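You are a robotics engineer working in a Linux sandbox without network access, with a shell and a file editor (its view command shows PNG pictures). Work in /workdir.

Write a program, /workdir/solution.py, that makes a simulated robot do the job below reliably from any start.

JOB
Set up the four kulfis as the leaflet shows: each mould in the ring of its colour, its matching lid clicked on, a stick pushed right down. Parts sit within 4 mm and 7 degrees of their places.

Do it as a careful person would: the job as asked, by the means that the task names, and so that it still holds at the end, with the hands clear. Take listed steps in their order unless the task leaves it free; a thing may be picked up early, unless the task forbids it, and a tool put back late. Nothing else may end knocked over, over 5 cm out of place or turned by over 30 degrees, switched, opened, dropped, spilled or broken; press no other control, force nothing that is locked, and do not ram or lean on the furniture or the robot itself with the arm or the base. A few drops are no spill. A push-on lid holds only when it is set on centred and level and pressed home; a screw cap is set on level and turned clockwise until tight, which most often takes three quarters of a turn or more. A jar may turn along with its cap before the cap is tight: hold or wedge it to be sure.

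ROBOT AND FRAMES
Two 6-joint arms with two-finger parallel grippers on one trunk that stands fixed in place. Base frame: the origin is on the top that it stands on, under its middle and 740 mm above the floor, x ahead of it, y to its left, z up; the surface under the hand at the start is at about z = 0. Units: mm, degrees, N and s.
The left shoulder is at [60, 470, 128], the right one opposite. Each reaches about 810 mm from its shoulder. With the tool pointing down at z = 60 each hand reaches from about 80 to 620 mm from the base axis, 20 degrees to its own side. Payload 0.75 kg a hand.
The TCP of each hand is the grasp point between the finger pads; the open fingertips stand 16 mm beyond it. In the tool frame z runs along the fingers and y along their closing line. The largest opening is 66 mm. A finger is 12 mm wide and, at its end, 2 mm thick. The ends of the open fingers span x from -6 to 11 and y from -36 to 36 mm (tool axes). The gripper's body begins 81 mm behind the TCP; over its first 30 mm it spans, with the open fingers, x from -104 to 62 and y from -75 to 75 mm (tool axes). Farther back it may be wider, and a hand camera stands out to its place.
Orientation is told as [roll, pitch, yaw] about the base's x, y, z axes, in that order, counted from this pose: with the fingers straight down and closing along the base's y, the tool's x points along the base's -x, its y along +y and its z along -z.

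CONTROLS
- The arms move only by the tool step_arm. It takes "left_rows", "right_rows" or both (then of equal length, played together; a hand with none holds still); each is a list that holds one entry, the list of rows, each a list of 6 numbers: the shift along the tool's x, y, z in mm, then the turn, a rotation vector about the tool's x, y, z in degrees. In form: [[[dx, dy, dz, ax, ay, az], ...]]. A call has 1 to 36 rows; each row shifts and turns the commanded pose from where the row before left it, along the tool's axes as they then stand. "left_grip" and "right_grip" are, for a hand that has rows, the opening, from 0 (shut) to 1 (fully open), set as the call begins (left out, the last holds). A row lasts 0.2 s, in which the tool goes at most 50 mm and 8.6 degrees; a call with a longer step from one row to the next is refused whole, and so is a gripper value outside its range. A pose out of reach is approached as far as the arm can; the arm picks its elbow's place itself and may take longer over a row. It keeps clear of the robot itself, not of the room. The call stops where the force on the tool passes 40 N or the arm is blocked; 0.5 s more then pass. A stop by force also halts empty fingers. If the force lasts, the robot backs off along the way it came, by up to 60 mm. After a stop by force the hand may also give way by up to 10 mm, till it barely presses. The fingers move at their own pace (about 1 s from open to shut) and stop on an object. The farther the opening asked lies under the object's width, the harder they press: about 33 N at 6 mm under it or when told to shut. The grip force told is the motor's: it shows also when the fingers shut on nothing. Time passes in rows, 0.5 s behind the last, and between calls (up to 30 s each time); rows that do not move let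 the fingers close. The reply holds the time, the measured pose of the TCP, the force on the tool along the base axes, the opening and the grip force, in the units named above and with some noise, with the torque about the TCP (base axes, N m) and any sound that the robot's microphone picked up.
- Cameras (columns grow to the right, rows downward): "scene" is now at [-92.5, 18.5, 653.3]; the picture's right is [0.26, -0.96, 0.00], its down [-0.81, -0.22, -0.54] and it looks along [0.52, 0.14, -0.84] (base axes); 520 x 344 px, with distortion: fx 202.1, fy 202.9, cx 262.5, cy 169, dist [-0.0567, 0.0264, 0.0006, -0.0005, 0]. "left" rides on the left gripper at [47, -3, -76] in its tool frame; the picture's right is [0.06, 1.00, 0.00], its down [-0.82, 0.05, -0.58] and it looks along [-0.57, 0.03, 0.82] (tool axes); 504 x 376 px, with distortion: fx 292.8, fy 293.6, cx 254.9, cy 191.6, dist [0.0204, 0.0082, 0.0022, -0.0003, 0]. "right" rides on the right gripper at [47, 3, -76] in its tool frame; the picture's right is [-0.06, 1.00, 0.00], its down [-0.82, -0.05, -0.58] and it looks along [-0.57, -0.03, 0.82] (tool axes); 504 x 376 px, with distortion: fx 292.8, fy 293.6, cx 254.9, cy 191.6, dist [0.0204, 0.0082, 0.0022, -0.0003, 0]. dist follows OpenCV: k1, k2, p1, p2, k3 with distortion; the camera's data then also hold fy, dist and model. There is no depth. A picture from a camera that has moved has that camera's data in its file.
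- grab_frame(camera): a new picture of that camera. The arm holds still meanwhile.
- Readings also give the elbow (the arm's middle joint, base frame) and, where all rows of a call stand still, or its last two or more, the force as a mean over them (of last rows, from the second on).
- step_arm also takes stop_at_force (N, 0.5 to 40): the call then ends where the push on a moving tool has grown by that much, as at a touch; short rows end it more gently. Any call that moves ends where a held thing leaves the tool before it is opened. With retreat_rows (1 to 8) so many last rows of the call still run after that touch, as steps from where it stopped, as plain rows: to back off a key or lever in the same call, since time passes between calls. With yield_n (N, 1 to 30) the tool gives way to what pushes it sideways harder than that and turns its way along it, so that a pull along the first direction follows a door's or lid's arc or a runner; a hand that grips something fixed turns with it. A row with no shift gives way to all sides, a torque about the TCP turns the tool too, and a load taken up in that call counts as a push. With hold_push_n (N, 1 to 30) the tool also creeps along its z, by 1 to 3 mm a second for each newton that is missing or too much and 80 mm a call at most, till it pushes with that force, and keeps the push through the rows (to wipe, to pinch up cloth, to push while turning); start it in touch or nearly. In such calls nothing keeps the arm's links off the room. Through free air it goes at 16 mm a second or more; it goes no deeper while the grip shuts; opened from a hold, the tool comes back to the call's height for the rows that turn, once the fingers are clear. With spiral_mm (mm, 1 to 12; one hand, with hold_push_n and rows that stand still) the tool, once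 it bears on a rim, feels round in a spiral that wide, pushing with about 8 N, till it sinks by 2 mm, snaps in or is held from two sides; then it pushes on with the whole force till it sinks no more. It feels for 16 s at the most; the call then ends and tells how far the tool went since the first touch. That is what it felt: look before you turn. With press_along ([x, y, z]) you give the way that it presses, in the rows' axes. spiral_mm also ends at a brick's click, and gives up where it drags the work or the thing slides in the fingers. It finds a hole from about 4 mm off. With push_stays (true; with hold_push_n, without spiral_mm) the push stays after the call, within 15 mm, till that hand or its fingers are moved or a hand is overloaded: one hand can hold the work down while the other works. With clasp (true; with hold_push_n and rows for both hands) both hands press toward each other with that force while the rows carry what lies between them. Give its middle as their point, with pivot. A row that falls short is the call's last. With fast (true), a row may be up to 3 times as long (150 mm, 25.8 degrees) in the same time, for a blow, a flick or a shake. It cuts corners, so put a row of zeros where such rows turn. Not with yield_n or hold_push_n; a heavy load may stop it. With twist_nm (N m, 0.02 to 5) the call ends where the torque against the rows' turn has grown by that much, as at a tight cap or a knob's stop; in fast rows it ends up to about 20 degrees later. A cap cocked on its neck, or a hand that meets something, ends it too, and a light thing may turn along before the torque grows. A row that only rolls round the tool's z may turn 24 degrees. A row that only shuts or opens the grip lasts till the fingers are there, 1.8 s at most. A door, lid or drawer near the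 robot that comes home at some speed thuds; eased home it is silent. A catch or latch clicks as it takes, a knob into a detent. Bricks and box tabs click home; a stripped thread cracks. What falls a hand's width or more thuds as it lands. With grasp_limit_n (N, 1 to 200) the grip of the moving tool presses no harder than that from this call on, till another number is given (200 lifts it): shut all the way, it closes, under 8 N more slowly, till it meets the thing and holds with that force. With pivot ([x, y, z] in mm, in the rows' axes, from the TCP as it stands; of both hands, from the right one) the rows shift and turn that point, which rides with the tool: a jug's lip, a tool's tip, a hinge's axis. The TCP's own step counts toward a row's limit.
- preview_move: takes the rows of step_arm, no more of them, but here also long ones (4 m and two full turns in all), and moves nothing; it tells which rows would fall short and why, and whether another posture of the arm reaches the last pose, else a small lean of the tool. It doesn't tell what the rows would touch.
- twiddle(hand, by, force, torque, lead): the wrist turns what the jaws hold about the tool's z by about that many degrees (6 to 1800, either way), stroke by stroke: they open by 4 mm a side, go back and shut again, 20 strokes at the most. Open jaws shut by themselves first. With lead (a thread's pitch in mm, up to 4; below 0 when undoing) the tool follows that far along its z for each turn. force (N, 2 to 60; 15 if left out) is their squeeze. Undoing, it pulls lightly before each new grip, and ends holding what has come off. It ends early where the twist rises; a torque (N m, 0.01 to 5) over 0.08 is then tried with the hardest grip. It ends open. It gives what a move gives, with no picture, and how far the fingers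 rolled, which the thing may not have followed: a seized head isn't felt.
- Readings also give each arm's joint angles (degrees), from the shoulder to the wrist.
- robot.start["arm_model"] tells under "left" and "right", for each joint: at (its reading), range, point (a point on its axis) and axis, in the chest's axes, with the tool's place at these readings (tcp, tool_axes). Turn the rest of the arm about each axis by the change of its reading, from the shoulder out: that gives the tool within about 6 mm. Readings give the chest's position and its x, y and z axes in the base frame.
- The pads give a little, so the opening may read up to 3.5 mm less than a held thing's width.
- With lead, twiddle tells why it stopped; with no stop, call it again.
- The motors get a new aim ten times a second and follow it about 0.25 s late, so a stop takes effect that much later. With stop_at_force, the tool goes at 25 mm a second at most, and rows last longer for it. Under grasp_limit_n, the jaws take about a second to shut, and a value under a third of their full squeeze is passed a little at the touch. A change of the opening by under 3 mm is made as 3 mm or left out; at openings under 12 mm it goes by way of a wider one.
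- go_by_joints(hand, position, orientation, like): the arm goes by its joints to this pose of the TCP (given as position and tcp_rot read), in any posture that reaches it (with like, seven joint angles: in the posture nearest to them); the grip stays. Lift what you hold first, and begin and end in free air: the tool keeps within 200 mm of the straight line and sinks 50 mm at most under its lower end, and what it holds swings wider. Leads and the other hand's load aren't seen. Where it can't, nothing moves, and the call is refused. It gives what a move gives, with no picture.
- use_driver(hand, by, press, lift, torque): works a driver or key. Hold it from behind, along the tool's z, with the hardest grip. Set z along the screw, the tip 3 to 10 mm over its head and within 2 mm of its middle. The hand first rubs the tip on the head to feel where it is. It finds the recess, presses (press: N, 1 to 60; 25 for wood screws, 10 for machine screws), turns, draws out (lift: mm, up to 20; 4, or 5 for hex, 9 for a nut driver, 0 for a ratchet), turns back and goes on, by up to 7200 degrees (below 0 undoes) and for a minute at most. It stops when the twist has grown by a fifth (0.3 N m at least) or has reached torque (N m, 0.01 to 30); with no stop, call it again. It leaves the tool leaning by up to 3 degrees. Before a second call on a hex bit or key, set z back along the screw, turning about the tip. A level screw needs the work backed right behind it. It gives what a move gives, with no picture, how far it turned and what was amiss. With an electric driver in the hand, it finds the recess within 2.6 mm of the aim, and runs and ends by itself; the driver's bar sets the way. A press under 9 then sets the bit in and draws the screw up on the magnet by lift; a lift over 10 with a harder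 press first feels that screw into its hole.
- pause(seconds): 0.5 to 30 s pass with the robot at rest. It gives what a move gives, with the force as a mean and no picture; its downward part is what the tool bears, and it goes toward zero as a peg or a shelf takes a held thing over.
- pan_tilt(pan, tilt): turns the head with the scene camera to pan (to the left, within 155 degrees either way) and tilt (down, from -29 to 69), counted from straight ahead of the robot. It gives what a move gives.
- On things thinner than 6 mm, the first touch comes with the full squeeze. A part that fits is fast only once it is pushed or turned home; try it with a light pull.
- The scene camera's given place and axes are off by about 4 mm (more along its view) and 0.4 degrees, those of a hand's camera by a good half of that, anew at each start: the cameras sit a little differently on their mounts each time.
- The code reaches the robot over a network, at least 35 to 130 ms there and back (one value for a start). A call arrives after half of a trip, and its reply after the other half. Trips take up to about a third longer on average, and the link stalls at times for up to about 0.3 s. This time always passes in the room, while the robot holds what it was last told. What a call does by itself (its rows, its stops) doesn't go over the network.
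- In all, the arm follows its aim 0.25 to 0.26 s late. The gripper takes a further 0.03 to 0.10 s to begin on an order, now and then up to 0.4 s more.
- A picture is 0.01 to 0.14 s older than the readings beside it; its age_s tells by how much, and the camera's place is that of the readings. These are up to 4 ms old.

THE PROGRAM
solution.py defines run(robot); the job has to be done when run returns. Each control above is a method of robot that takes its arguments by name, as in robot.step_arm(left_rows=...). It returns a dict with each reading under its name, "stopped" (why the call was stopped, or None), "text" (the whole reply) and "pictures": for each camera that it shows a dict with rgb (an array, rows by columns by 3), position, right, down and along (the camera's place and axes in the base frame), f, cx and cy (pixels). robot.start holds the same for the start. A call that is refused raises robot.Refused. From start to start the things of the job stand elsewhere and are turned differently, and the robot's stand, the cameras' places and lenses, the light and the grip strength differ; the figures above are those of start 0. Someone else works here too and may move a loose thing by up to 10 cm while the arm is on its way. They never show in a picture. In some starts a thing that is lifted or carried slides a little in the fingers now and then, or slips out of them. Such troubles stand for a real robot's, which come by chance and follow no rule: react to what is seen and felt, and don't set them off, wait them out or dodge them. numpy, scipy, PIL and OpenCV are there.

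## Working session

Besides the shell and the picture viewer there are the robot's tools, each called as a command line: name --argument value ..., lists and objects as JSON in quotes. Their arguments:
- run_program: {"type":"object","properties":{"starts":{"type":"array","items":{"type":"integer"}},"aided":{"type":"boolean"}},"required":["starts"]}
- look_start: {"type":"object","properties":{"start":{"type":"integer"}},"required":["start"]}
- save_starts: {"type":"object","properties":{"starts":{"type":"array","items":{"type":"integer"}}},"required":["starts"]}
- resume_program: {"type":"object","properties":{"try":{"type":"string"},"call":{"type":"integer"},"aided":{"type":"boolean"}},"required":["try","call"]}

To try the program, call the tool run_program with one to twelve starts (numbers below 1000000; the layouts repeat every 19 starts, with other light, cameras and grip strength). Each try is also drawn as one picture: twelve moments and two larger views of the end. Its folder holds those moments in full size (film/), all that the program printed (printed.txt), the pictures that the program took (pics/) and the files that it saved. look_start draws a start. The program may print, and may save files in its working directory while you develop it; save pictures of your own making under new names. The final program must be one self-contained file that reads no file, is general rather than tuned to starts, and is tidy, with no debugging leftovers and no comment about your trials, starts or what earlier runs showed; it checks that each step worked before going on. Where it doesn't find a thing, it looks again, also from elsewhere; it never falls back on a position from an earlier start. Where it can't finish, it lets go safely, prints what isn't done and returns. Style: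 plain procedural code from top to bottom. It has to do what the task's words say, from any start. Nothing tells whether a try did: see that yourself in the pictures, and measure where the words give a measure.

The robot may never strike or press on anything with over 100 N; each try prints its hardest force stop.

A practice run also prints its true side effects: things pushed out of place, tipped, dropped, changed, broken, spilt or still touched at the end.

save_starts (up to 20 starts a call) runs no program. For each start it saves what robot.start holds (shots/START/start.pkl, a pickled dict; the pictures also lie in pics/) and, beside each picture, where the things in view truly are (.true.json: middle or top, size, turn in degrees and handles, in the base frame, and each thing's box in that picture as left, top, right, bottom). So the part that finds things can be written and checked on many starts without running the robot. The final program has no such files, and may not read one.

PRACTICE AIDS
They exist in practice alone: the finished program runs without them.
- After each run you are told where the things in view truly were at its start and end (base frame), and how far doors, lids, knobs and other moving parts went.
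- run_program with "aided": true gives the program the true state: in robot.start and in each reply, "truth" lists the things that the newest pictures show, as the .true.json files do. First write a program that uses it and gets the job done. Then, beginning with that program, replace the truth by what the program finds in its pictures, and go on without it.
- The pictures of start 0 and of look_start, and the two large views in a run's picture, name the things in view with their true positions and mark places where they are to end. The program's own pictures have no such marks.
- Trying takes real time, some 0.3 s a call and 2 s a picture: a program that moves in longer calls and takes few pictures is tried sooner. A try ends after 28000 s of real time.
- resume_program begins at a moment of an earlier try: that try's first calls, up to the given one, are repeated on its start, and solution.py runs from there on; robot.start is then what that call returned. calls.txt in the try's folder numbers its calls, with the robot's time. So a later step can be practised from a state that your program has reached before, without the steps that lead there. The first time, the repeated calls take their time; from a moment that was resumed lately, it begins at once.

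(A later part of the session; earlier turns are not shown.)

View /workdir/v/a.png

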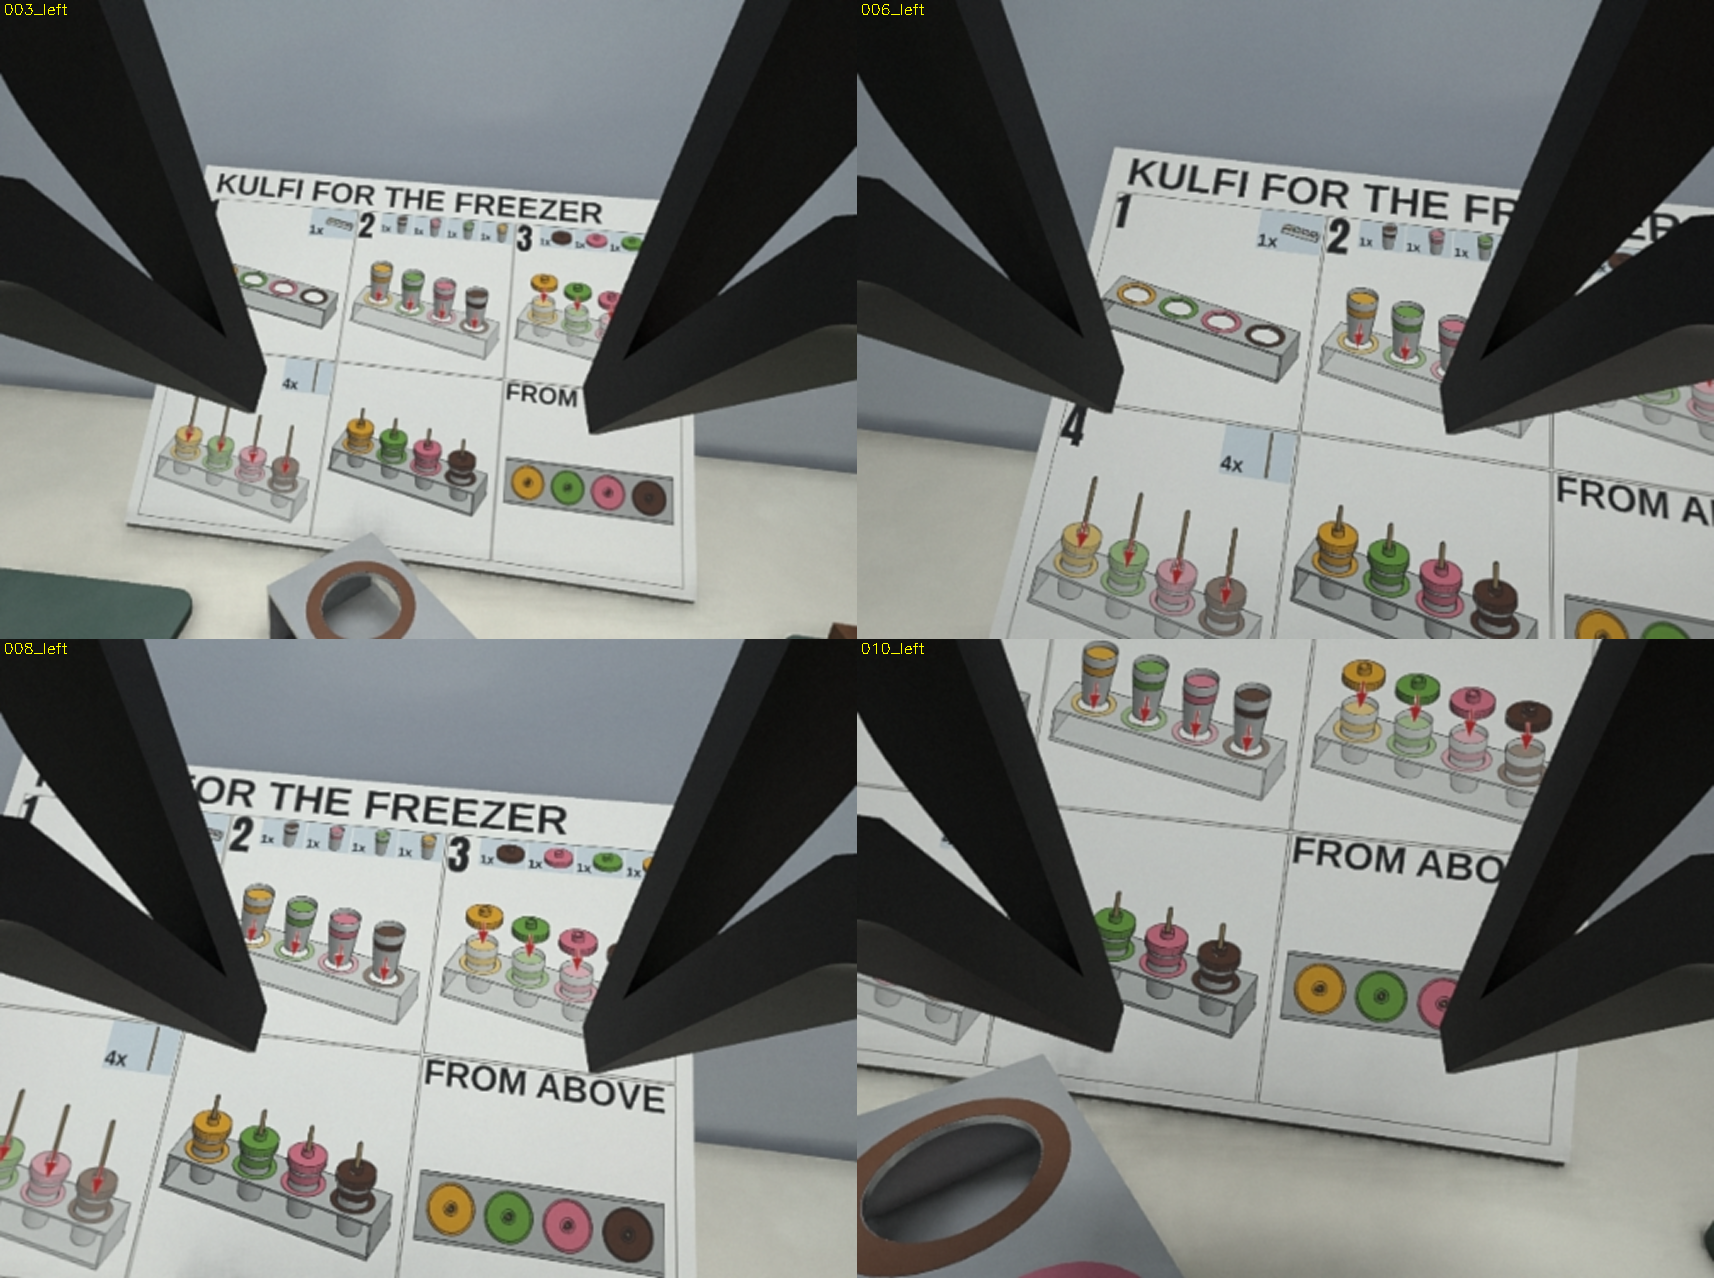

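View /workdir/v/b.png

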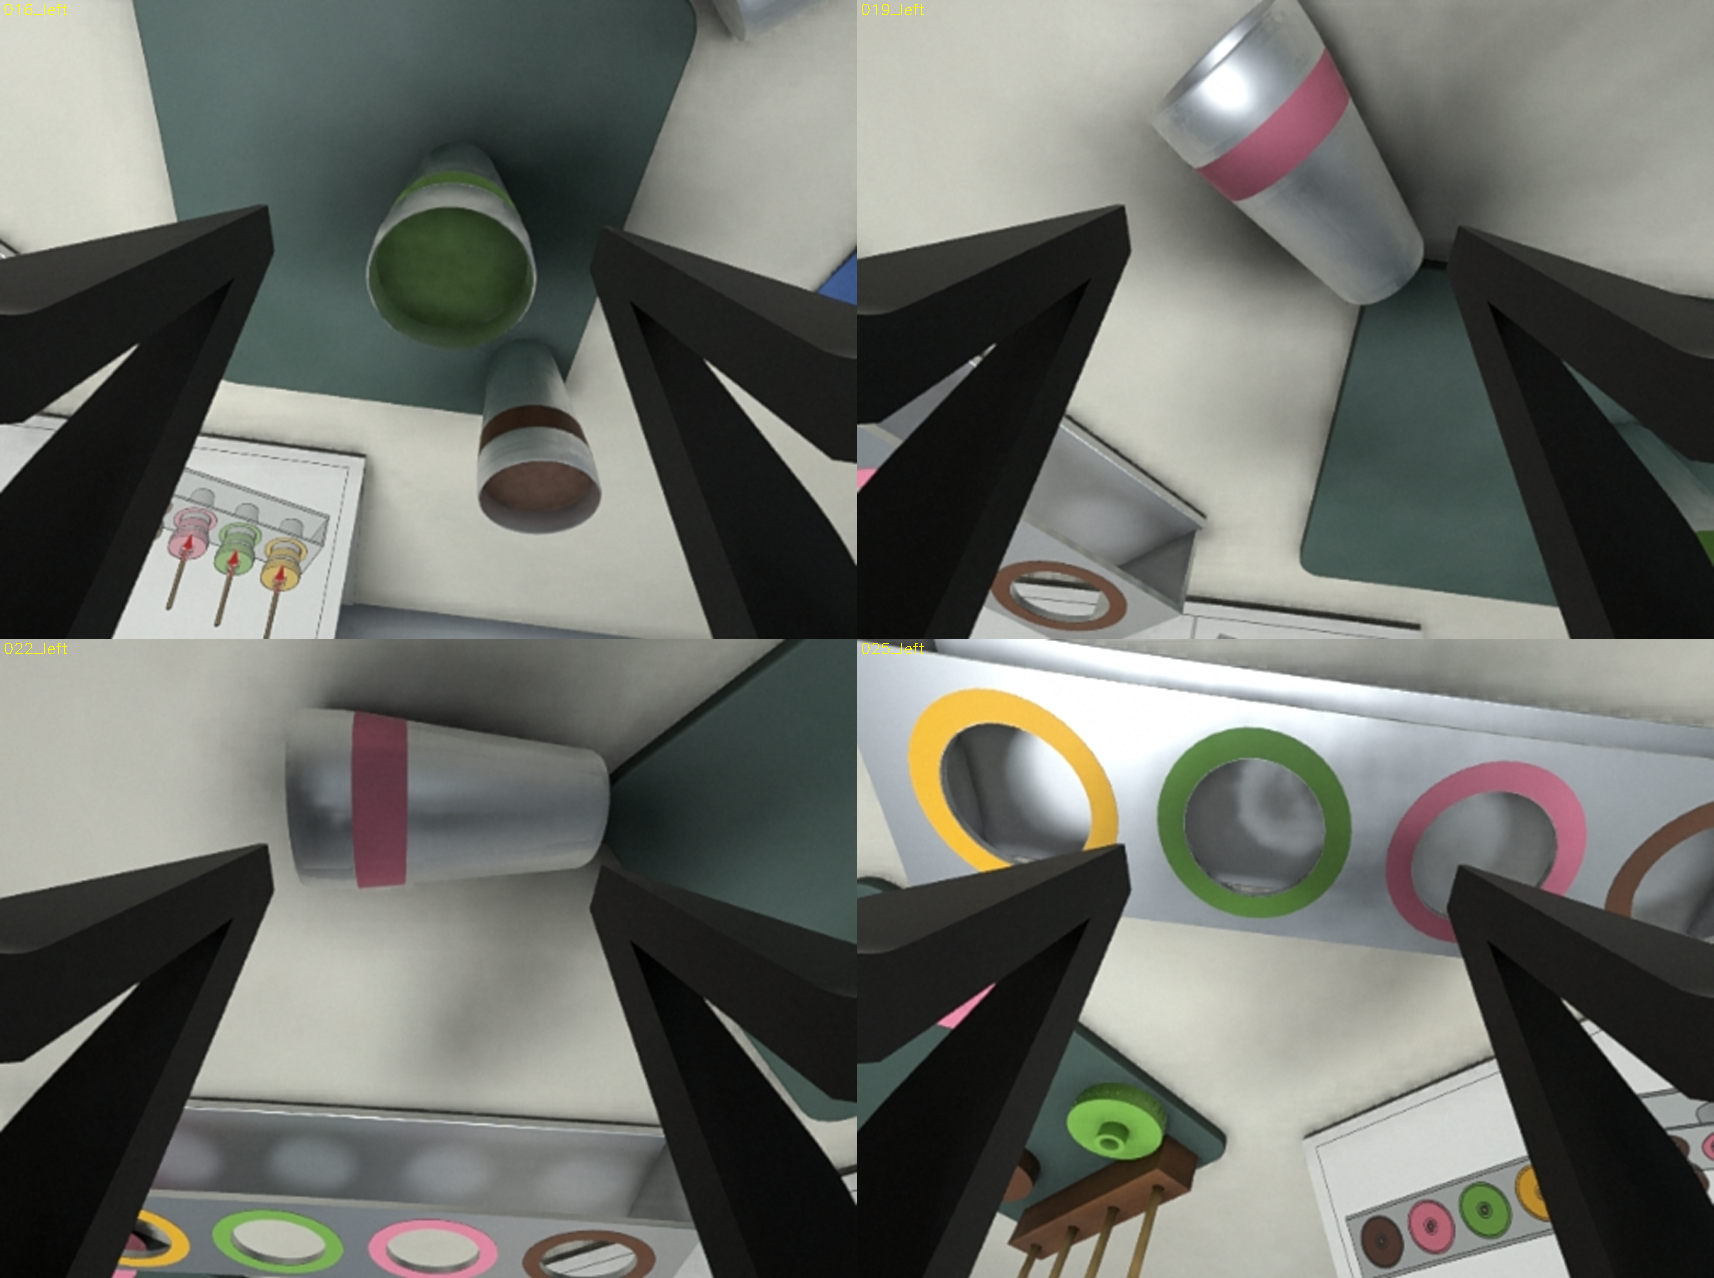

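View /workdir/v/c.png

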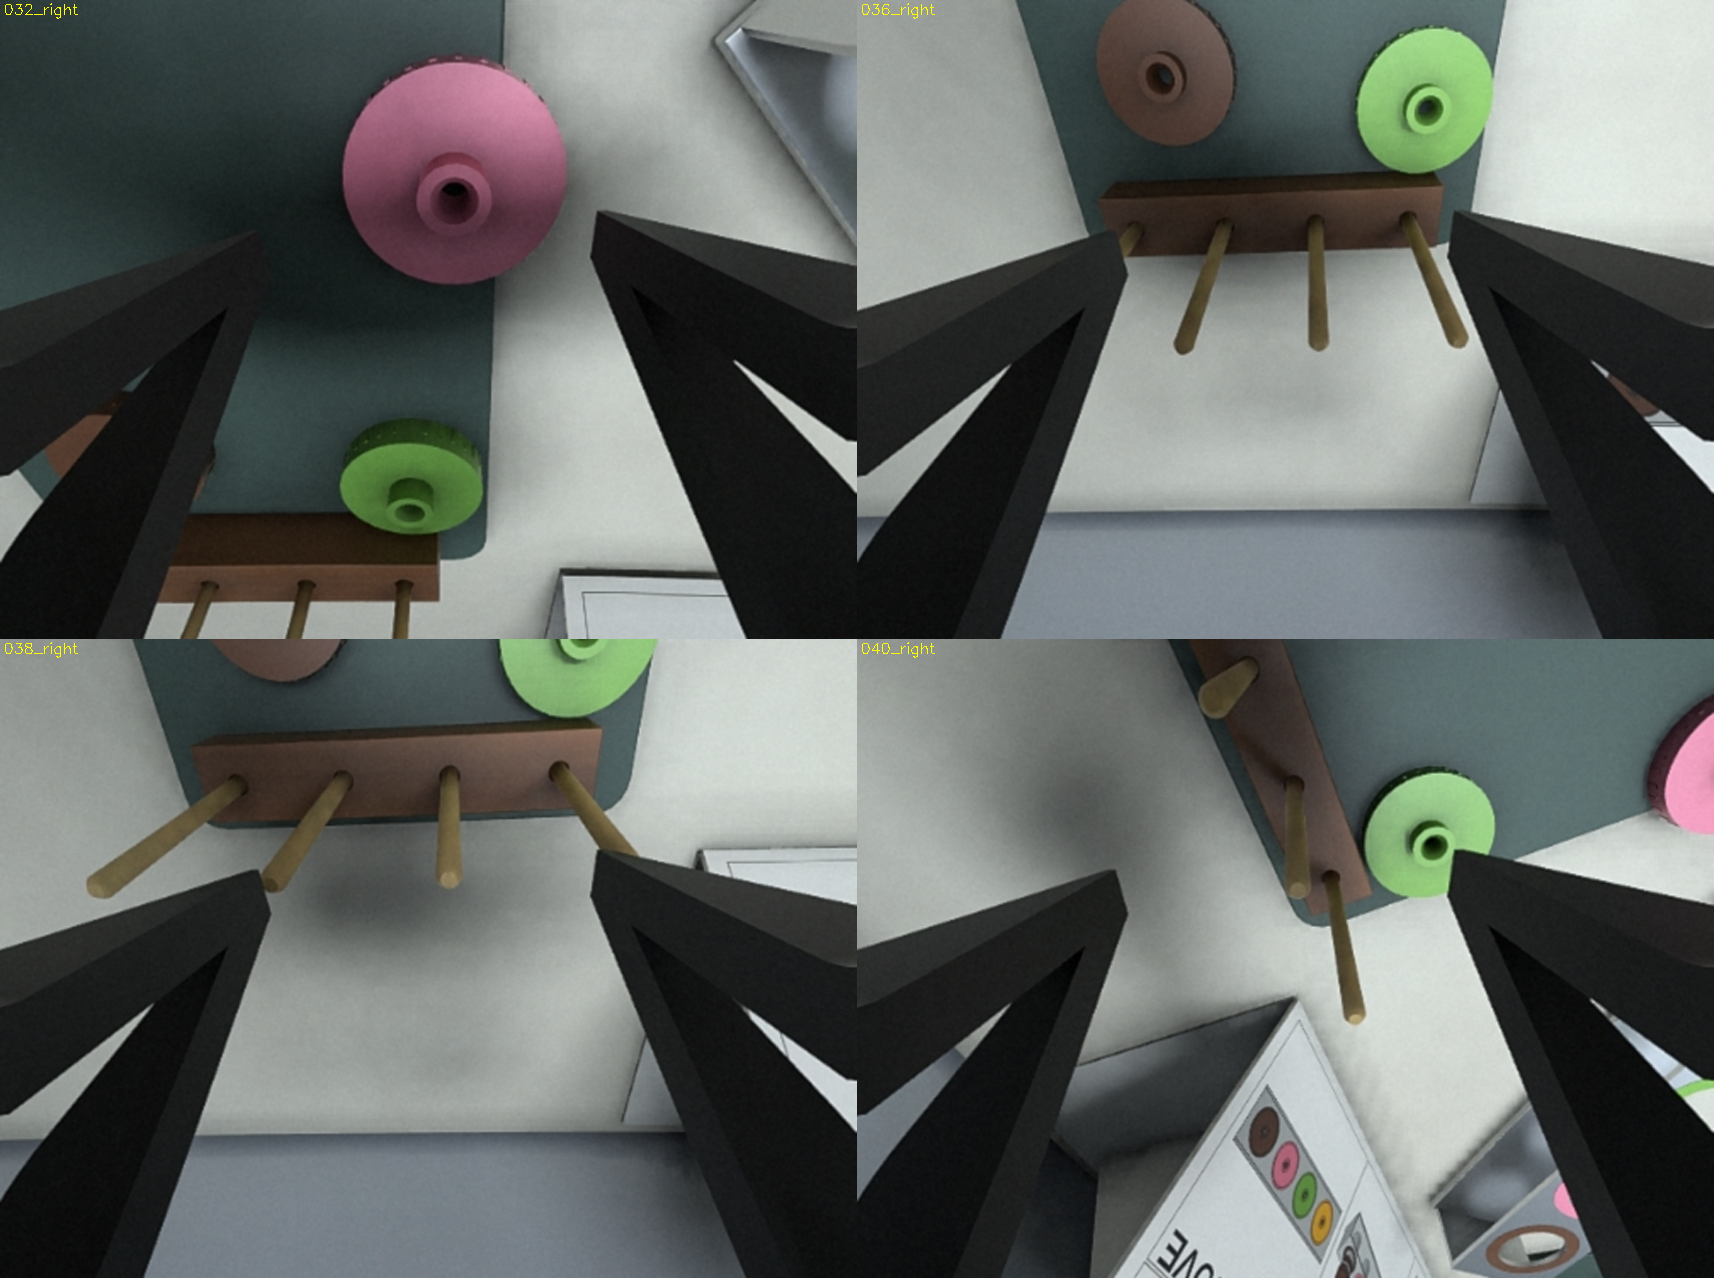

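```bash
cd /workdir && cat > dev/base0.py <<'EOF'
import numpy as np, pickle, cv2
from scipy.spatial.transform import Rotation as Rot
DOWN = np.diag([-1.0, 1.0, -1.0])
S = {}
LOG = []
def rpy(r, p, y): return Rot.from_euler('xyz', [r, p, y], degrees=True).as_matrix() @ DOWN
def read(h): return np.array(S['last'][h + '_position']), rpy(*S['last'][h + '_tcp_rot'])
def init(robot):
    S['robot'] = robot; S['last'] = robot.start; S['n'] = 0
    S['cmd'] = {h: read(h) for h in ('left', 'right')}
    LOG.append(dict(kind='start', r=robot.start))
def rows_to(h, p, R, step=40, turn=8, n=None):
    p0, R0 = S['cmd'][h]
    rv = Rot.from_matrix(R0.T @ R).as_rotvec(degrees=True)
    n = n or int(max(1, np.ceil(np.linalg.norm(p - p0) / step), np.ceil(np.linalg.norm(rv) / turn)))
    rows = []; Rk = R0
    for k in range(n):
        rows.append([float(v) for v in np.r_[Rk.T @ (p - p0) / n, rv / n]])
        Rk = Rk @ Rot.from_rotvec(rv / n, degrees=True).as_matrix()
    return rows
def move(h, p, R, grip=None, step=40, still=0, **kw):
    p = np.array(p, float)
    rows = rows_to(h, p, R, step) + [[0.0] * 6] * still
    a = {h + '_rows': [rows]}
    if grip is not None: a[h + '_grip'] = grip
    r = S['robot'].step_arm(**a, **kw); S['last'] = r; S['cmd'][h] = (p, R)
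    q, Q = read(h)
    LOG.append(dict(kind='move', h=h, cmd=(p, R), r=r, n=len(rows), still=still))
    print('move', h, p.round(1), 'err', (q - p).round(1), Rot.from_matrix(Q @ R.T).as_rotvec(degrees=True).round(1), 'F', r[h + '_force'], 'gap', r[h+'_finger_gap'], 'stop', r['stopped'], 't', r['time'])
    return r
def snap(cam, tag=''):
    r = S['robot'].grab_frame(camera=cam)
    LOG.append(dict(kind='snap', cam=cam, tag=tag, pic=r['pictures'][cam], r=S['last'], truth=r.get('truth')))
    return r
def dump():
    pickle.dump(LOG, open('log.pkl', 'wb'))
def thing(name):
    return [t for t in S['robot'].start['truth'] if t['name'] == name][0]
EOF
cat dev/base0.py > solution.py; cat >> solution.py <<'EOF'
def run(robot):
    init(robot)
    rng = np.random.default_rng(int(robot.start['left_position'][1] * 10))
    c = np.array(thing('kulfi stand')['centre']); c[2] = 49
    for h, o, sg in (('left', 'right', 1), ('right', 'left', -1)):
        move(o, [250, -330 * sg, 300], rpy(0, 0, 0))
        for k in range(26):
            yaw = -sg * 45 + rng.uniform(-80, 80)
            tilt = rng.uniform(-20, 20, 2) * [1, 0.7] + [0, 6]
            R = Rot.from_euler('z', yaw, degrees=True).as_matrix() @ rpy(tilt[0], tilt[1], 0)
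            d = R @ np.array([-0.57, 0, 0.82]) * 0.8 + R[:, 2] * 0.45; d /= np.linalg.norm(d)
            p = c - d * rng.uniform(210, 320) - R @ np.array([47, 0, -76]) + np.r_[rng.uniform(-30, 30, 2), 0]
            p[2] = max(p[2], 170); p[0] = np.clip(p[0], 170, 410)
            move(h, p, R, still=2); snap(h)
        p = np.array([330, sg * 100, 200.]); R = rpy(0, 0, -sg * 30)
        move(h, p, R, still=2)
        for ax in range(3):
            for d in (2, 2, 2, 2, 2, -2, -2, -2, -2, -2, -2):
                p = p + np.eye(3)[ax] * d
                move(h, p, R)
            if h == 'left': snap(h)
        move(h, p + [0, 0, 40], R)
        for k in range(4): move(h, p + [0, 0, 40], R, still=4)
    dump()
EOF
```

```text
(no output)
```

run_program --starts '[13,2]' --aided true

```text
start 13: the program ran to its end; ended at 198 s after 187 calls; force stops 0; side effects: none; picture: runs/004_start13/film.png
truly, at the start (base frame, mm): kulfi stand middle [417.0, 128.0, 25.0], turned -80.0 degrees; mango mould middle [314.0, 548.0, 19.0], turned -179.0 degrees; bamboo stick middle [492.0, -129.0, 67.0], turned -90.0 degrees; pistachio mould middle [457.0, 348.0, 49.0], turned 43.0 degrees; bamboo stick middle [492.0, -169.0, 67.0], turned -90.0 degrees; rose mould middle [371.0, 408.0, 49.0], turned -25.0 degrees; bamboo stick middle [491.0, -209.0, 67.0], turned -90.0 degrees; chocolate mould middle [450.0, 430.0, 49.0], turned 45.0 degrees; bamboo stick middle [491.0, -249.0, 67.0], turned -90.0 degrees; yellow mould lid middle [316.0, -259.0, 20.0], turned -135.0 degrees; green mould lid middle [406.0, -142.0, 20.0], turned -90.0 degrees; pink mould lid middle [325.0, -106.0, 20.0], turned -176.0 degrees; brown mould lid middle [424.0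, -243.0, 20.0], turned 100.0 degrees; stick board middle [396.0, -189.0, 17.0], turned -90.0 degrees; kulfi leaflet middle [618.0, 149.0, 133.0], turned -90.0 degrees; mould board middle [377.0, 414.0, 5.0], turned -89.0 degrees
truly, at the end (base frame, mm): kulfi stand middle [417.0, 128.0, 25.0], turned -80.0 degrees; mango mould middle [314.0, 548.0, 19.0], turned -179.0 degrees; bamboo stick middle [492.0, -129.0, 67.0], turned -90.0 degrees; pistachio mould middle [457.0, 348.0, 49.0], turned 43.0 degrees; bamboo stick middle [492.0, -169.0, 67.0], turned -90.0 degrees; rose mould middle [371.0, 408.0, 49.0], turned -25.0 degrees; bamboo stick middle [491.0, -209.0, 67.0], turned -90.0 degrees; bamboo stick middle [491.0, -249.0, 67.0], turned -90.0 degrees; yellow mould lid middle [316.0, -259.0, 20.0], turned -135.0 degrees; green mould lid middle [406.0, -142.0, 20.0], turned -90.0 degrees; pink mould lid middle [325.0, -106.0, 20.0], turned -176.0 degrees; brown mould lid middle [424.0, -243.0, 20.0], turned 100.0 degrees; mould board middle [377.0, 414.0, 5.0], turned -89.0 degrees; yellow t-shirt middle [333.0, -491.0, 32.0], its own corners (two of the hem, then the upper outer ends) [[254.0, -495.0, 1.0], [326.0, -487.0, 1.0], [382.0, -589.0, 1.0], [278.0, -414.0, 1.0]], the middle of its top edge [417.0, -514.0, 5.0], 21% lying open; stick board middle [396.0, -189.0, 17.0], turned -90.0 degrees; kulfi leaflet middle [618.0, 149.0, 133.0], turned -90.0 degrees
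[ -26.6 -240.7  -26.3] [11.7 -6.6  6.8] F [1.3, 1.5, -0.1] gap 66.0 stop None t 179.3
move right [328. -96. 200.] err [ -25.5 -240.6  -26.3] [11.7 -6.7  6.9] F [1.0, 0.3, -0.2] gap 66.0 stop None t 180.1
move right [328. -98. 200.] err [ -24.3 -240.6  -26.1] [11.7 -6.8  6.9] F [1.5, 1.1, 0.3] gap 66.0 stop None t 180.8
move right [ 328. -100.  200.] err [ -24.  -240.8  -26.6] [11.7 -6.8  6.9] F [1.8, 1.2, 0.5] gap 66.0 stop None t 181.6
move right [ 328. -102.  200.] err [ -23.2 -240.9  -26.7] [11.7 -6.8  6.9] F [1.0, 0.9, 1.0] gap 66.0 stop None t 182.4
move right [ 328. -102.  202.] err [ -23.9 -241.5  -28.6] [11.7 -6.7  6.9] F [2.3, 1.3, 1.1] gap 66.0 stop None t 183.1
move right [ 328. -102.  204.] err [ -25.6 -241.9  -30.7] [11.6 -6.3  6.9] F [0.5, 0.9, -0.5] gap 66.0 stop None t 183.9
move right [ 328. -102.  206.] err [ -26.6 -243.6  -31.9] [11.5 -6.1  6.8] F [-0.2, 0.1, -0.6] gap 66.0 stop None t 184.7
move right [ 328. -102.  208.] err [ -26.9 -243.8  -32.7] [11.5 -5.9  6.8] F [-0.4, 0.4, -1.4] gap 66.0 stop None t 185.4
move right [ 328. -102.  210.] err [ -27.3 -243.8  -32.8] [11.5 -6.   6.9] F [-0.3, 0.0, -2.2] gap 66.0 stop None t 186.2
move right [ 328. -102.  208.] err [ -26.6 -243.7  -30.1] [11.5 -6.2  6.9] F [0.7, 1.8, -0.5] gap 66.0 stop None t 187.0
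move right [ 328. -102.  206.] err [ -25.5 -243.2  -27.9] [11.6 -6.5  6.9] F [0.1, 0.5, -0.1] gap 66.0 stop None t 187.7
move right [ 328. -102.  204.] err [ -24.1 -242.8  -25.7] [11.8 -6.9  6.8] F [0.5, 0.9, 0.2] gap 66.0 stop None t 188.5
move right [ 328. -102.  202.] err [ -24.3 -242.8  -25.2] [11.8 -7.   6.8] F [0.1, 1.7, 1.0] gap 66.0 stop None t 189.3
move right [ 328. -102.  200.] err [ -23.7 -242.7  -24.5] [11.8 -7.2  6.7] F [1.8, -0.3, 1.2] gap 66.0 stop None t 190.0
move right [ 328. -102.  198.] err [ -23.6 -242.9  -24.6] [11.9 -7.3  6.7] F [0.2, 0.6, 1.0] gap 66.0 stop None t 190.8
move right [ 328. -102.  238.] err [ -31.  -248.6  -35.5] [11.7 -6.   6.9] F [-0.1, 0.0, -1.7] gap 66.0 stop None t 191.6
move right [ 328. -102.  238.] err [ -31.1 -249.1  -33.9] [11.7 -6.   6.9] F [-0.5, 0.1, -1.9] gap 66.0 stop None t 193.1
move right [ 328. -102.  238.] err [ -30.9 -249.1  -33.5] [11.7 -6.1  6.9] F [0.0, 0.5, -1.4] gap 66.0 stop None t 194.7
move right [ 328. -102.  238.] err [ -30.5 -248.8  -33.2] [11.7 -6.2  6.9] F [0.9, -0.1, -0.4] gap 66.0 stop None t 196.3
move right [ 328. -102.  238.] err [ -30.4 -248.8  -32.9] [11.7 -6.2  6.8] F [-0.1, 0.0, -1.1] gap 66.0 stop None t 197.9

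start 2: the program ran to its end; ended at 215 s after 187 calls; force stops 0; side effects: none; picture: runs/004_start2/film.png
truly, at the start (base frame, mm): kulfi stand middle [311.0, 88.0, 25.0], turned -33.0 degrees; mango mould middle [273.0, 505.0, 20.0], turned -161.0 degrees; bamboo stick middle [440.0, -145.0, 67.0], turned -90.0 degrees; pistachio mould middle [348.0, 316.0, 49.0], turned -149.0 degrees; bamboo stick middle [440.0, -185.0, 67.0], turned -90.0 degrees; rose mould middle [263.0, 350.0, 49.0], turned 117.0 degrees; bamboo stick middle [440.0, -225.0, 67.0], turned -90.0 degrees; chocolate mould middle [364.0, 396.0, 49.0], turned -172.0 degrees; bamboo stick middle [440.0, -265.0, 67.0], turned -90.0 degrees; yellow mould lid middle [266.0, -252.0, 20.0], turned -90.0 degrees; green mould lid middle [337.0, -143.0, 20.0], turned -178.0 degrees; pink mould lid middle [266.0, -158.0, 20.0], turned -90.0 degrees; brown mould lid middle [381.0, -308.0, 18.0], turned 30.0 degrees; stick board middle [345.0, -205.0, 17.0], turned -90.0 degrees; kulfi leaflet middle [591.0, 63.0, 133.0], turned -91.0 degrees; mould board middle [332.0, 375.0, 5.0], turned -86.0 degrees
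truly, at the end (base frame, mm): kulfi stand middle [311.0, 88.0, 25.0], turned -33.0 degrees; mango mould middle [273.0, 505.0, 20.0], turned -161.0 degrees; bamboo stick middle [440.0, -145.0, 67.0], turned -90.0 degrees; pistachio mould middle [348.0, 316.0, 49.0], turned -149.0 degrees; bamboo stick middle [440.0, -185.0, 67.0], turned -90.0 degrees; rose mould middle [263.0, 350.0, 49.0], turned 117.0 degrees; bamboo stick middle [440.0, -225.0, 67.0], turned -90.0 degrees; chocolate mould middle [364.0, 396.0, 49.0], turned -172.0 degrees; bamboo stick middle [440.0, -265.0, 67.0], turned -90.0 degrees; yellow mould lid middle [266.0, -252.0, 20.0], turned -90.0 degrees; green mould lid middle [337.0, -143.0, 20.0], turned -178.0 degrees; pink mould lid middle [266.0, -158.0, 20.0], turned -90.0 degrees; brown mould lid middle [381.0, -308.0, 18.0], turned 30.0 degrees; mould board middle [332.0, 375.0, 5.0], turned -86.0 degrees; blue napkin middle [292.0, 668.0, 25.0], its own corners [[250.0, 676.0, 1.0], [288.0, 778.0, 1.0], [242.0, 687.0, 49.0], [357.0, 544.0, 3.0]], 21% lying open; stick board middle [345.0, -205.0, 17.0], turned -90.0 degrees
.0 stop None t 195.1
move right [328. -96. 200.] err [-254.9   12.6  -63.7] [ 29.    6.3 -67.4] F [0.1, -0.2, -0.8] gap 66.0 stop None t 196.0
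move right [328. -98. 200.] err [-256.2   15.   -63.6] [ 29.1   6.3 -67.4] F [0.0, -0.8, 0.4] gap 66.0 stop None t 196.8
move right [ 328. -100.  200.] err [-258.2   16.9  -63.4] [ 29.1   6.4 -67.4] F [0.8, 1.1, 1.0] gap 66.0 stop None t 197.7
move right [ 328. -102.  200.] err [-259.9   18.8  -63.4] [ 29.2   6.4 -67.5] F [0.7, 1.1, 0.5] gap 66.0 stop None t 198.5
move right [ 328. -102.  202.] err [-261.3   18.5  -65.4] [ 29.2   6.5 -67.4] F [0.0, 2.5, 0.7] gap 66.0 stop None t 199.4
move right [ 328. -102.  204.] err [-260.8   17.7  -67.8] [ 29.    6.2 -67.5] F [-0.1, 1.7, -0.9] gap 66.0 stop None t 200.2
move right [ 328. -102.  206.] err [-260.4   15.8  -69.6] [ 28.6   5.9 -67.7] F [-0.1, 2.1, -0.8] gap 66.0 stop None t 201.1
move right [ 328. -102.  208.] err [-261.3   15.3  -70.6] [ 28.6   5.9 -67.7] F [0.4, 2.6, -1.3] gap 66.0 stop None t 201.9
move right [ 328. -102.  210.] err [-261.9   13.8  -71. ] [ 28.6   5.8 -67.6] F [0.2, 1.3, -0.2] gap 66.0 stop None t 202.8
move right [ 328. -102.  208.] err [-262.1   14.   -68.7] [ 28.6   5.9 -67.7] F [-0.2, 0.3, -0.5] gap 66.0 stop None t 203.6
move right [ 328. -102.  206.] err [-262.5   14.8  -66.1] [ 28.9   6.3 -67.5] F [0.8, 0.9, -0.8] gap 66.0 stop None t 204.5
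move right [ 328. -102.  204.] err [-262.7   15.9  -63.9] [ 29.1   6.5 -67.4] F [0.1, -0.6, 0.1] gap 66.0 stop None t 205.3
move right [ 328. -102.  202.] err [-263.2   17.2  -62.6] [ 29.3   6.7 -67.3] F [0.1, -1.2, 0.5] gap 66.0 stop None t 206.2
move right [ 328. -102.  200.] err [-263.8   18.5  -61.7] [ 29.4   6.8 -67.2] F [0.1, -0.3, 2.4] gap 66.0 stop None t 207.0
move right [ 328. -102.  198.] err [-263.5   19.3  -60.7] [ 29.4   6.9 -67.1] F [-0.3, -0.4, 1.6] gap 66.0 stop None t 207.9
move right [ 328. -102.  238.] err [-264.3   -1.3  -76.8] [ 28.3   5.6 -67.8] F [0.1, -0.5, -2.1] gap 66.0 stop None t 208.7
move right [ 328. -102.  238.] err [-264.4   -1.7  -75.9] [ 28.2   5.6 -67.8] F [0.3, 0.0, -1.7] gap 66.0 stop None t 210.4
move right [ 328. -102.  238.] err [-264.5   -1.4  -75.4] [ 28.3   5.7 -67.8] F [0.0, -0.5, -1.6] gap 66.0 stop None t 212.0
move right [ 328. -102.  238.] err [-264.6   -1.3  -75. ] [ 28.4   5.8 -67.8] F [0.0, 0.2, -1.8] gap 66.0 stop None t 213.7
move right [ 328. -102.  238.] err [-264.8   -1.1  -74.5] [ 28.4   5.8 -67.7] F [-0.2, 0.0, -0.7] gap 66.0 stop None t 215.3
```

```bash
cd /workdir && cut -c1-130 runs/004_start13/printed.txt | sed -n '1,90p'; python3 - <<'EOF'
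import pickle
for s in (13,2):
    L=pickle.load(open(f'/workdir/runs/004_start{s}/log.pkl','rb'))
    n=0
    for e in L:
        if e['kind']=='move':
            r=e['r']
            ex=[k for k in r if k not in L[0]['r'] and 'allow' not in k]
            if ex and n<4: print(s,e['cmd'][0].round(),{k:r[k] for k in ex}); n+=1
EOF
```

```text
move right [ 250. -330.  300.] err [-0.4  1.8  1.6] [ 0.3 -0.2 -0.2] F [1.8, 1.7, 2.3] gap 66.0 stop None t 1.8
move left [366.9 151.7 181.1] err [-2.1 -2.2  5.9] [-0.6 -0.3  0. ] F [-0.4, -0.3, 1.6] gap 66.0 stop None t 3.5
move left [376.3  91.4 173.9] err [0.2 2.2 0.7] [-0.1 -0.1  0.5] F [-3.6, 5.0, -1.9] gap 66.0 stop None t 5.8
move left [410.  192.9 242.8] err [-0.4 -2.  -5.7] [0.6 1.1 0.3] F [-1.7, 0.4, -2.6] gap 66.0 stop None t 8.6
move left [390.3 175.9 263.3] err [ 1.7  0.7 -5. ] [0.3 0.7 0.2] F [-1.2, 1.0, -1.1] gap 66.0 stop None t 11.6
move left [354.2  94.  203.3] err [2.1 4.1 3.1] [-1.1  0.  -1.2] F [-3.2, 5.5, -2.6] gap 66.0 stop None t 13.2
move left [410.  121.9 234.8] err [ 0.3 -5.2 -2.7] [-2.3 -4.1  6.1] F [-3.6, 4.0, -5.0] gap 66.0 stop None t 16.3
move left [410.  136.4 229.2] err [ -3.4   2.1 -11.2] [-0.1 -1.6  6.3] F [4.2, -4.8, 2.0] gap 66.0 stop None t 17.9
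move left [384.1 185.6 196.9] err [-10.3  -2.6  -9.1] [-0.  -2.1  6.1] F [2.3, -2.7, 0.7] gap 66.0 stop None t 20.8
move left [410.  176.4 215.5] err [-8.6  4.9 -3.2] [-0.6 -2.2  7.3] F [-4.9, 3.2, -2.0] gap 66.0 stop None t 23.8
move left [410.  132.8 182.1] err [-1.   2.7 -2.7] [-0.8 -2.3  6.7] F [1.3, -0.8, 0.9] gap 66.0 stop None t 25.8
move left [361.4  56.4 226.7] err [ 27.7  29.5 -28.8] [ -4.2  10.  -39.2] F [1.0, -0.3, -1.8] gap 66.0 stop None t 28.3
move left [373.9 110.9 196.8] err [ 45.   13.5 -40.6] [ -3.   12.2 -38.8] F [5.3, -5.1, 1.9] gap 66.0 stop None t 30.1
move left [377.3  99.3 274.1] err [ 47.9  20.5 -93.1] [-12.7   5.1   9.1] F [-4.8, 4.3, -3.6] gap 66.0 stop None t 31.3
move left [361.1 207.1 200.2] err [  18.5    1.9 -110.8] [-11.3   6.8   8.3] F [1.7, -2.6, -0.7] gap 66.0 stop None t 34.4
move left [323.9  96.8 221.9] err [ 39.3  10.2 -82.3] [-11.2   6.    8.5] F [-3.1, 3.0, -1.1] gap 66.0 stop None t 38.4
move left [407.5 161.7 214.7] err [  22.6   13.3 -105. ] [-11.6   6.6   8.2] F [-3.3, 3.3, -0.8] gap 66.0 stop None t 41.6
move left [410.  227.2 235.9] err [  19.    14.5 -123.1] [-11.5   6.7   8.4] F [2.7, -1.6, -0.7] gap 66.0 stop None t 43.3
move left [410.  188.8 202.1] err [  23.5   12.5 -110.7] [-11.7   6.4   9.1] F [2.4, -0.1, 0.8] gap 66.0 stop None t 45.1
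move left [378.3 151.7 207.8] err [  29.3   10.9 -105.5] [-11.3   7.    8.5] F [2.4, -1.0, -0.6] gap 66.0 stop None t 48.1
move left [347.3 143.9 192.2] err [ 28.5   4.6 -92.9] [-11.6   6.2   8.6] F [-2.3, 2.7, -1.2] gap 66.0 stop None t 50.0
move left [410.  156.  194.7] err [  23.4   10.  -103.8] [-11.4   6.5   8.7] F [-3.5, 2.6, 0.6] gap 66.0 stop None t 53.0
move left [410.  187.8 254.8] err [  26.    19.7 -118.9] [-11.3   6.9   7.8] F [4.0, -1.1, -1.0] gap 66.0 stop None t 56.2
move left [356.7 168.  268.1] err [  33.9   19.1 -106.4] [-11.4   6.8   8.7] F [4.3, -1.6, -1.2] gap 66.0 stop None t 58.3
move left [410.  163.3 171.9] err [ 20.    2.9 -93.5] [-12.    6.7   9. ] F [-8.6, 6.0, 13.4] gap 65.9 stop None t 59.9
move left [410.  207.3 228.8] err [  21.1   13.8 -120.9] [-11.1   7.4   8.6] F [3.1, -1.0, -0.8] gap 66.0 stop None t 62.5
move left [367.1 179.  217.8] err [  27.8    9.7 -108. ] [-11.6   7.    8.6] F [3.0, -1.8, -0.6] gap 66.0 stop None t 65.0
move left [330. 100. 200.] err [ 35.6   5.3 -84.6] [-11.2   6.1   8.3] F [-2.9, 3.6, -0.1] gap 66.0 stop None t 66.6
move left [332. 100. 200.] err [ 34.1   4.5 -84.5] [-11.2   6.1   8.3] F [-3.3, 2.7, -0.3] gap 66.0 stop None t 67.4
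move left [334. 100. 200.] err [ 33.3   3.6 -84.5] [-11.1   6.2   8.2] F [-3.0, 2.3, -0.6] gap 66.0 stop None t 68.1
move left [336. 100. 200.] err [ 31.7   3.2 -84.6] [-11.1   6.2   8.2] F [-3.9, 3.2, -0.6] gap 66.0 stop None t 68.9
move left [338. 100. 200.] err [ 32.    3.7 -84.8] [-11.1   6.2   8.3] F [-3.0, 2.8, 0.4] gap 66.0 stop None t 69.7
move left [340. 100. 200.] err [ 32.1   3.9 -84. ] [-11.1   6.3   8.4] F [-2.1, 2.9, 0.2] gap 66.0 stop None t 70.4
move left [338. 100. 200.] err [ 34.3   3.8 -83.9] [-11.1   6.2   8.3] F [-1.0, 0.3, -0.6] gap 66.0 stop None t 71.2
move left [336. 100. 200.] err [ 36.4   3.7 -83.9] [-11.1   6.2   8.3] F [-0.4, 0.0, 0.5] gap 66.0 stop None t 72.0
move left [334. 100. 200.] err [ 38.5   3.6 -84. ] [-11.1   6.2   8.4] F [1.2, -0.6, 0.4] gap 66.0 stop None t 72.7
move left [332. 100. 200.] err [ 39.8   4.2 -86.5] [-11.    6.2   8.6] F [2.8, -1.7, 0.6] gap 66.0 stop None t 73.5
move left [330. 100. 200.] err [ 40.4   2.9 -86.9] [-11.    6.2   8.6] F [2.3, -1.8, 0.9] gap 66.0 stop None t 74.3
move left [328. 100. 200.] err [ 40.4   3.7 -89.8] [-10.8   6.4   8.7] F [3.6, -2.3, -0.8] gap 66.0 stop None t 75.0
move left [328. 102. 200.] err [ 38.6   2.9 -91.1] [-10.6   6.6   8.7] F [4.1, -3.4, 0.0] gap 66.0 stop None t 75.9
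move left [328. 104. 200.] err [ 37.6   1.9 -91.2] [-10.6   6.6   8.7] F [2.4, -3.1, -0.1] gap 66.0 stop None t 76.6
move left [328. 106. 200.] err [ 36.1   1.3 -90.9] [-10.6   6.6   8.7] F [3.0, -4.3, 0.1] gap 66.0 stop None t 77.4
move left [328. 108. 200.] err [ 34.6   0.7 -91.8] [-10.6   6.6   8.6] F [3.1, -3.9, -0.1] gap 66.0 stop None t 78.2
move left [328. 110. 200.] err [ 33.5  -0.2 -91.1] [-10.6   6.6   8.5] F [3.8, -3.7, -0.9] gap 66.0 stop None t 78.9
move left [328. 108. 200.] err [ 33.5   1.9 -91.1] [-10.6   6.6   8.5] F [1.2, -1.4, -0.7] gap 66.0 stop None t 79.7
move left [328. 106. 200.] err [ 33.5   3.9 -90.3] [-10.6   6.7   8.4] F [-0.6, 1.7, -1.3] gap 66.0 stop None t 80.5
move left [328. 104. 200.] err [ 34.2   5.2 -89.3] [-10.7   6.5   8.4] F [-1.9, 1.5, -0.9] gap 66.0 stop None t 81.2
move left [328. 102. 200.] err [ 35.4   5.8 -86.1] [-11.    6.3   8.5] F [-1.7, 2.2, -0.7] gap 66.0 stop None t 82.0
move left [328. 100. 200.] err [ 36.9   6.3 -82.5] [-11.3   6.1   8.5] F [-2.9, 2.3, -1.4] gap 66.0 stop None t 82.8
move left [328.  98. 200.] err [ 37.5   6.8 -82.4] [-11.3   6.1   8.6] F [-1.9, 3.0, -0.4] gap 66.0 stop None t 83.5
move left [328.  98. 202.] err [ 37.4   6.7 -84. ] [-11.2   6.3   8.6] F [-2.7, 2.9, -0.4] gap 66.0 stop None t 84.4
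move left [328.  98. 204.] err [ 37.7   6.  -84.4] [-11.2   6.3   8.7] F [-2.2, 3.1, -1.7] gap 66.0 stop None t 85.1
move left [328.  98. 206.] err [ 37.5   6.3 -85.6] [-11.1   6.3   8.6] F [-1.2, 3.2, 0.0] gap 66.0 stop None t 85.9
move left [328.  98. 208.] err [ 37.3   6.4 -87.1] [-11.    6.4   8.6] F [-0.5, 1.5, -0.9] gap 66.0 stop None t 86.7
move left [328.  98. 210.] err [ 36.7   6.9 -88. ] [-10.8   6.6   8.5] F [-1.5, 1.7, -0.8] gap 66.0 stop None t 87.4
move left [328.  98. 208.] err [ 37.2   6.4 -85.9] [-11.    6.4   8.5] F [0.8, 0.0, -0.6] gap 66.0 stop None t 88.2
move left [328.  98. 206.] err [ 37.8   5.7 -84. ] [-11.2   6.2   8.5] F [1.1, -0.6, 0.2] gap 66.0 stop None t 89.0
move left [328.  98. 204.] err [ 38.5   5.  -81.9] [-11.4   6.1   8.5] F [-0.1, 0.7, -0.5] gap 66.0 stop None t 89.7
move left [328.  98. 202.] err [ 38.7   4.7 -79.9] [-11.5   6.    8.6] F [-1.0, 1.3, 1.0] gap 66.0 stop None t 90.5
move left [328.  98. 200.] err [ 39.7   4.  -78.4] [-11.6   5.8   8.6] F [-0.4, 0.6, 0.9] gap 66.0 stop None t 91.3
move left [328.  98. 198.] err [ 40.7   3.2 -77.7] [-11.8   5.7   8.7] F [0.4, -0.9, 1.0] gap 66.0 stop None t 92.0
move left [328.  98. 238.] err [ 36.4   8.4 -93.6] [-10.4   7.1   8. ] F [0.9, -0.4, -1.7] gap 66.0 stop None t 92.9
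move left [328.  98. 238.] err [ 36.6   8.7 -92.7] [-10.4   7.1   8.1] F [0.4, -0.8, -1.4] gap 66.0 stop None t 94.4
move left [328.  98. 238.] err [ 36.7   8.8 -92.1] [-10.4   7.    8.1] F [0.4, 0.5, -1.9] gap 66.0 stop None t 96.0
move left [328.  98. 238.] err [ 36.9   8.8 -91.6] [-10.4   7.    8.1] F [-0.1, -0.3, -1.3] gap 66.0 stop None t 97.5
move left [328.  98. 238.] err [ 37.2   8.6 -91.2] [-10.4   6.9   8. ] F [0.3, -0.2, -0.7] gap 66.0 stop None t 99.1
move left [250. 330. 300.] err [  13.9    2.9 -118.3] [-11.9   6.    8. ] F [0.9, -1.4, 0.4] gap 66.0 stop None t 101.1
move right [409.6 151.  205. ] err [ -74.7 -230.5   43.7] [  7.7  -5.3 -13.9] F [-2.5, -3.8, -1.8] gap 66.0 stop None t 103.2
move right [375.  142.3 215.2] err [ -76.1 -218.6   33. ] [  7.1  -4.9 -13.2] F [2.1, 4.8, 2.5] gap 66.0 stop None t 105.5
move right [303.8 166.1 258.7] err [ -71.4 -207.1   31.6] [  7.   -5.6 -13.1] F [2.1, 4.5, 2.6] gap 66.0 stop None t 107.1
move right [391.6 109.3 236.3] err [ -89.9 -223.    31. ] [  7.4  -5.  -13.6] F [1.9, 4.6, 2.2] gap 66.0 stop None t 109.9
move right [410.   67.3 243.5] err [ -98.3 -227.9   28.3] [  7.5  -5.2 -13.8] F [2.1, 2.8, 1.8] gap 66.0 stop None t 111.9
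move right [387.2  35.6 245.6] err [-104.6 -223.    23.7] [  7.5  -5.1 -14. ] F [1.8, 2.0, 1.5] gap 66.0 stop None t 114.4
move right [387.7  59.3 211.1] err [ -97.  -223.5   28.5] [  7.6  -5.4 -13.3] F [-1.7, -3.6, -2.2] gap 66.0 stop None t 116.4
move right [336.  203.  252.3] err [ -62.6 -244.3   36.3] [ 5.8 -5.3  3.6] F [-1.5, -3.9, -1.2] gap 66.0 stop None t 119.4
move right [410.  129.2 179. ] err [ -54.1 -229.7   39.4] [ 6.7 -5.7  3. ] F [-0.8, -0.1, 1.9] gap 66.0 stop None t 121.2
move right [340.  115.5 250.9] err [ -55.5 -241.    21.1] [ 5.4 -4.8  3.5] F [2.8, 3.2, 1.6] gap 66.0 stop None t 122.9
move right [404.1 135.4 258.2] err [ -71.2 -242.6   33. ] [ 8.4 -7.1  0.7] F [-3.0, -4.3, -3.1] gap 66.0 stop None t 124.3
move right [385.6  65.8 250. ] err [ -66.6 -241.3   17.4] [ 8.1 -6.8  0.4] F [2.0, 3.6, 1.6] gap 66.0 stop None t 127.5
move right [410.  170.5 174.2] err [ -60.6 -232.9   39.7] [ 8.  -6.9  1. ] F [-4.0, -4.2, -2.8] gap 66.0 stop None t 132.0
move right [377.8 119.9 180.8] err [ -56.1 -231.8   21.8] [ 8.  -6.6 -0.1] F [2.2, 3.8, 0.0] gap 66.0 stop None t 134.2
move right [410.  112.7 237.8] err [ -66.3 -241.4   28.8] [ 8.2 -7.2  0.9] F [-1.5, -3.1, -2.4] gap 66.0 stop None t 135.7
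move right [359.5 108.3 199.9] err [ -58.2 -236.    19.9] [ 7.9 -6.9  0.7] F [2.7, 3.1, 1.4] gap 66.0 stop None t 137.7
move right [361.3  66.9 255. ] err [ -67.  -242.8    9.1] [ 7.6 -6.5  0.3] F [0.1, -0.2, -1.3] gap 66.0 stop None t 140.5
move right [407.6  78.  170. ] err [ -57.3 -233.4   25.4] [ 8.4 -6.8 -0.1] F [-1.8, -1.2, -1.2] gap 66.0 stop None t 143.3
move right [410.   71.  223.4] err [ -63.7 -237.7   14.7] [ 7.5 -6.   0.9] F [-0.3, -0.1, -2.0] gap 66.0 stop None t 145.4
move right [388.6 170.2 252.9] err [ -65.5 -254.6   31.5] [11.3 -6.8  6.8] F [-2.1, -4.4, -2.6] gap 66.0 stop None t 148.1
move right [400.9 150.6 197.6] err [ -58.8 -238.1   22.1] [10.6 -6.4  7.4] F [4.4, 4.3, 2.1] gap 66.0 stop None t 150.3
move right [410.  117.3 213.8] err [ -55.4 -237.9   17.6] [10.8 -6.1  6.9] F [3.9, 5.1, 1.9] gap 66.0 stop None t 154.6
move right [410.   96.1 186.4] err [ -49.7 -235.1   16.2] [10.6 -6.5  7.2] F [2.1, 2.7, 0.0] gap 66.0 stop None t 156.6
13 [367. 152. 181.] {'left_mean force': [0.16, -0.56, 1.38], 'right_mean force': [1.42, 1.85, 1.75]}
13 [376.  91. 174.] {'left_mean force': [-2.99, 4.46, -1.64], 'right_mean force': [1.1, 1.48, 1.35]}
13 [410. 193. 243.] {'left_mean force': [-0.45, 0.12, -1.59], 'right_mean force': [0.93, 1.65, 0.87]}
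13 [390. 176. 263.] {'left_mean force': [-1.12, 1.22, -1.63], 'right_mean force': [1.23, 1.78, 0.66]}
2 [317. 154. 216.] {'left_mean force': [2.25, -3.62, 1.3], 'right_mean force': [1.42, 1.63, 1.53]}
2 [302. 123. 187.] {'left_mean force': [-1.71, 3.64, -1.25], 'right_mean force': [0.98, 1.37, 1.63]}
2 [345. 123. 192.] {'left_mean force': [-2.63, 2.69, -1.27], 'right_mean force': [0.83, 1.43, 1.17]}
2 [259.   3. 227.] {'left hand out of reach, approached as far as the arm can': 'row 8 (row 8: joint 5 at its end (1 is at the shoulder); short by 5.0 mm and 2.0 degrees)'}
```

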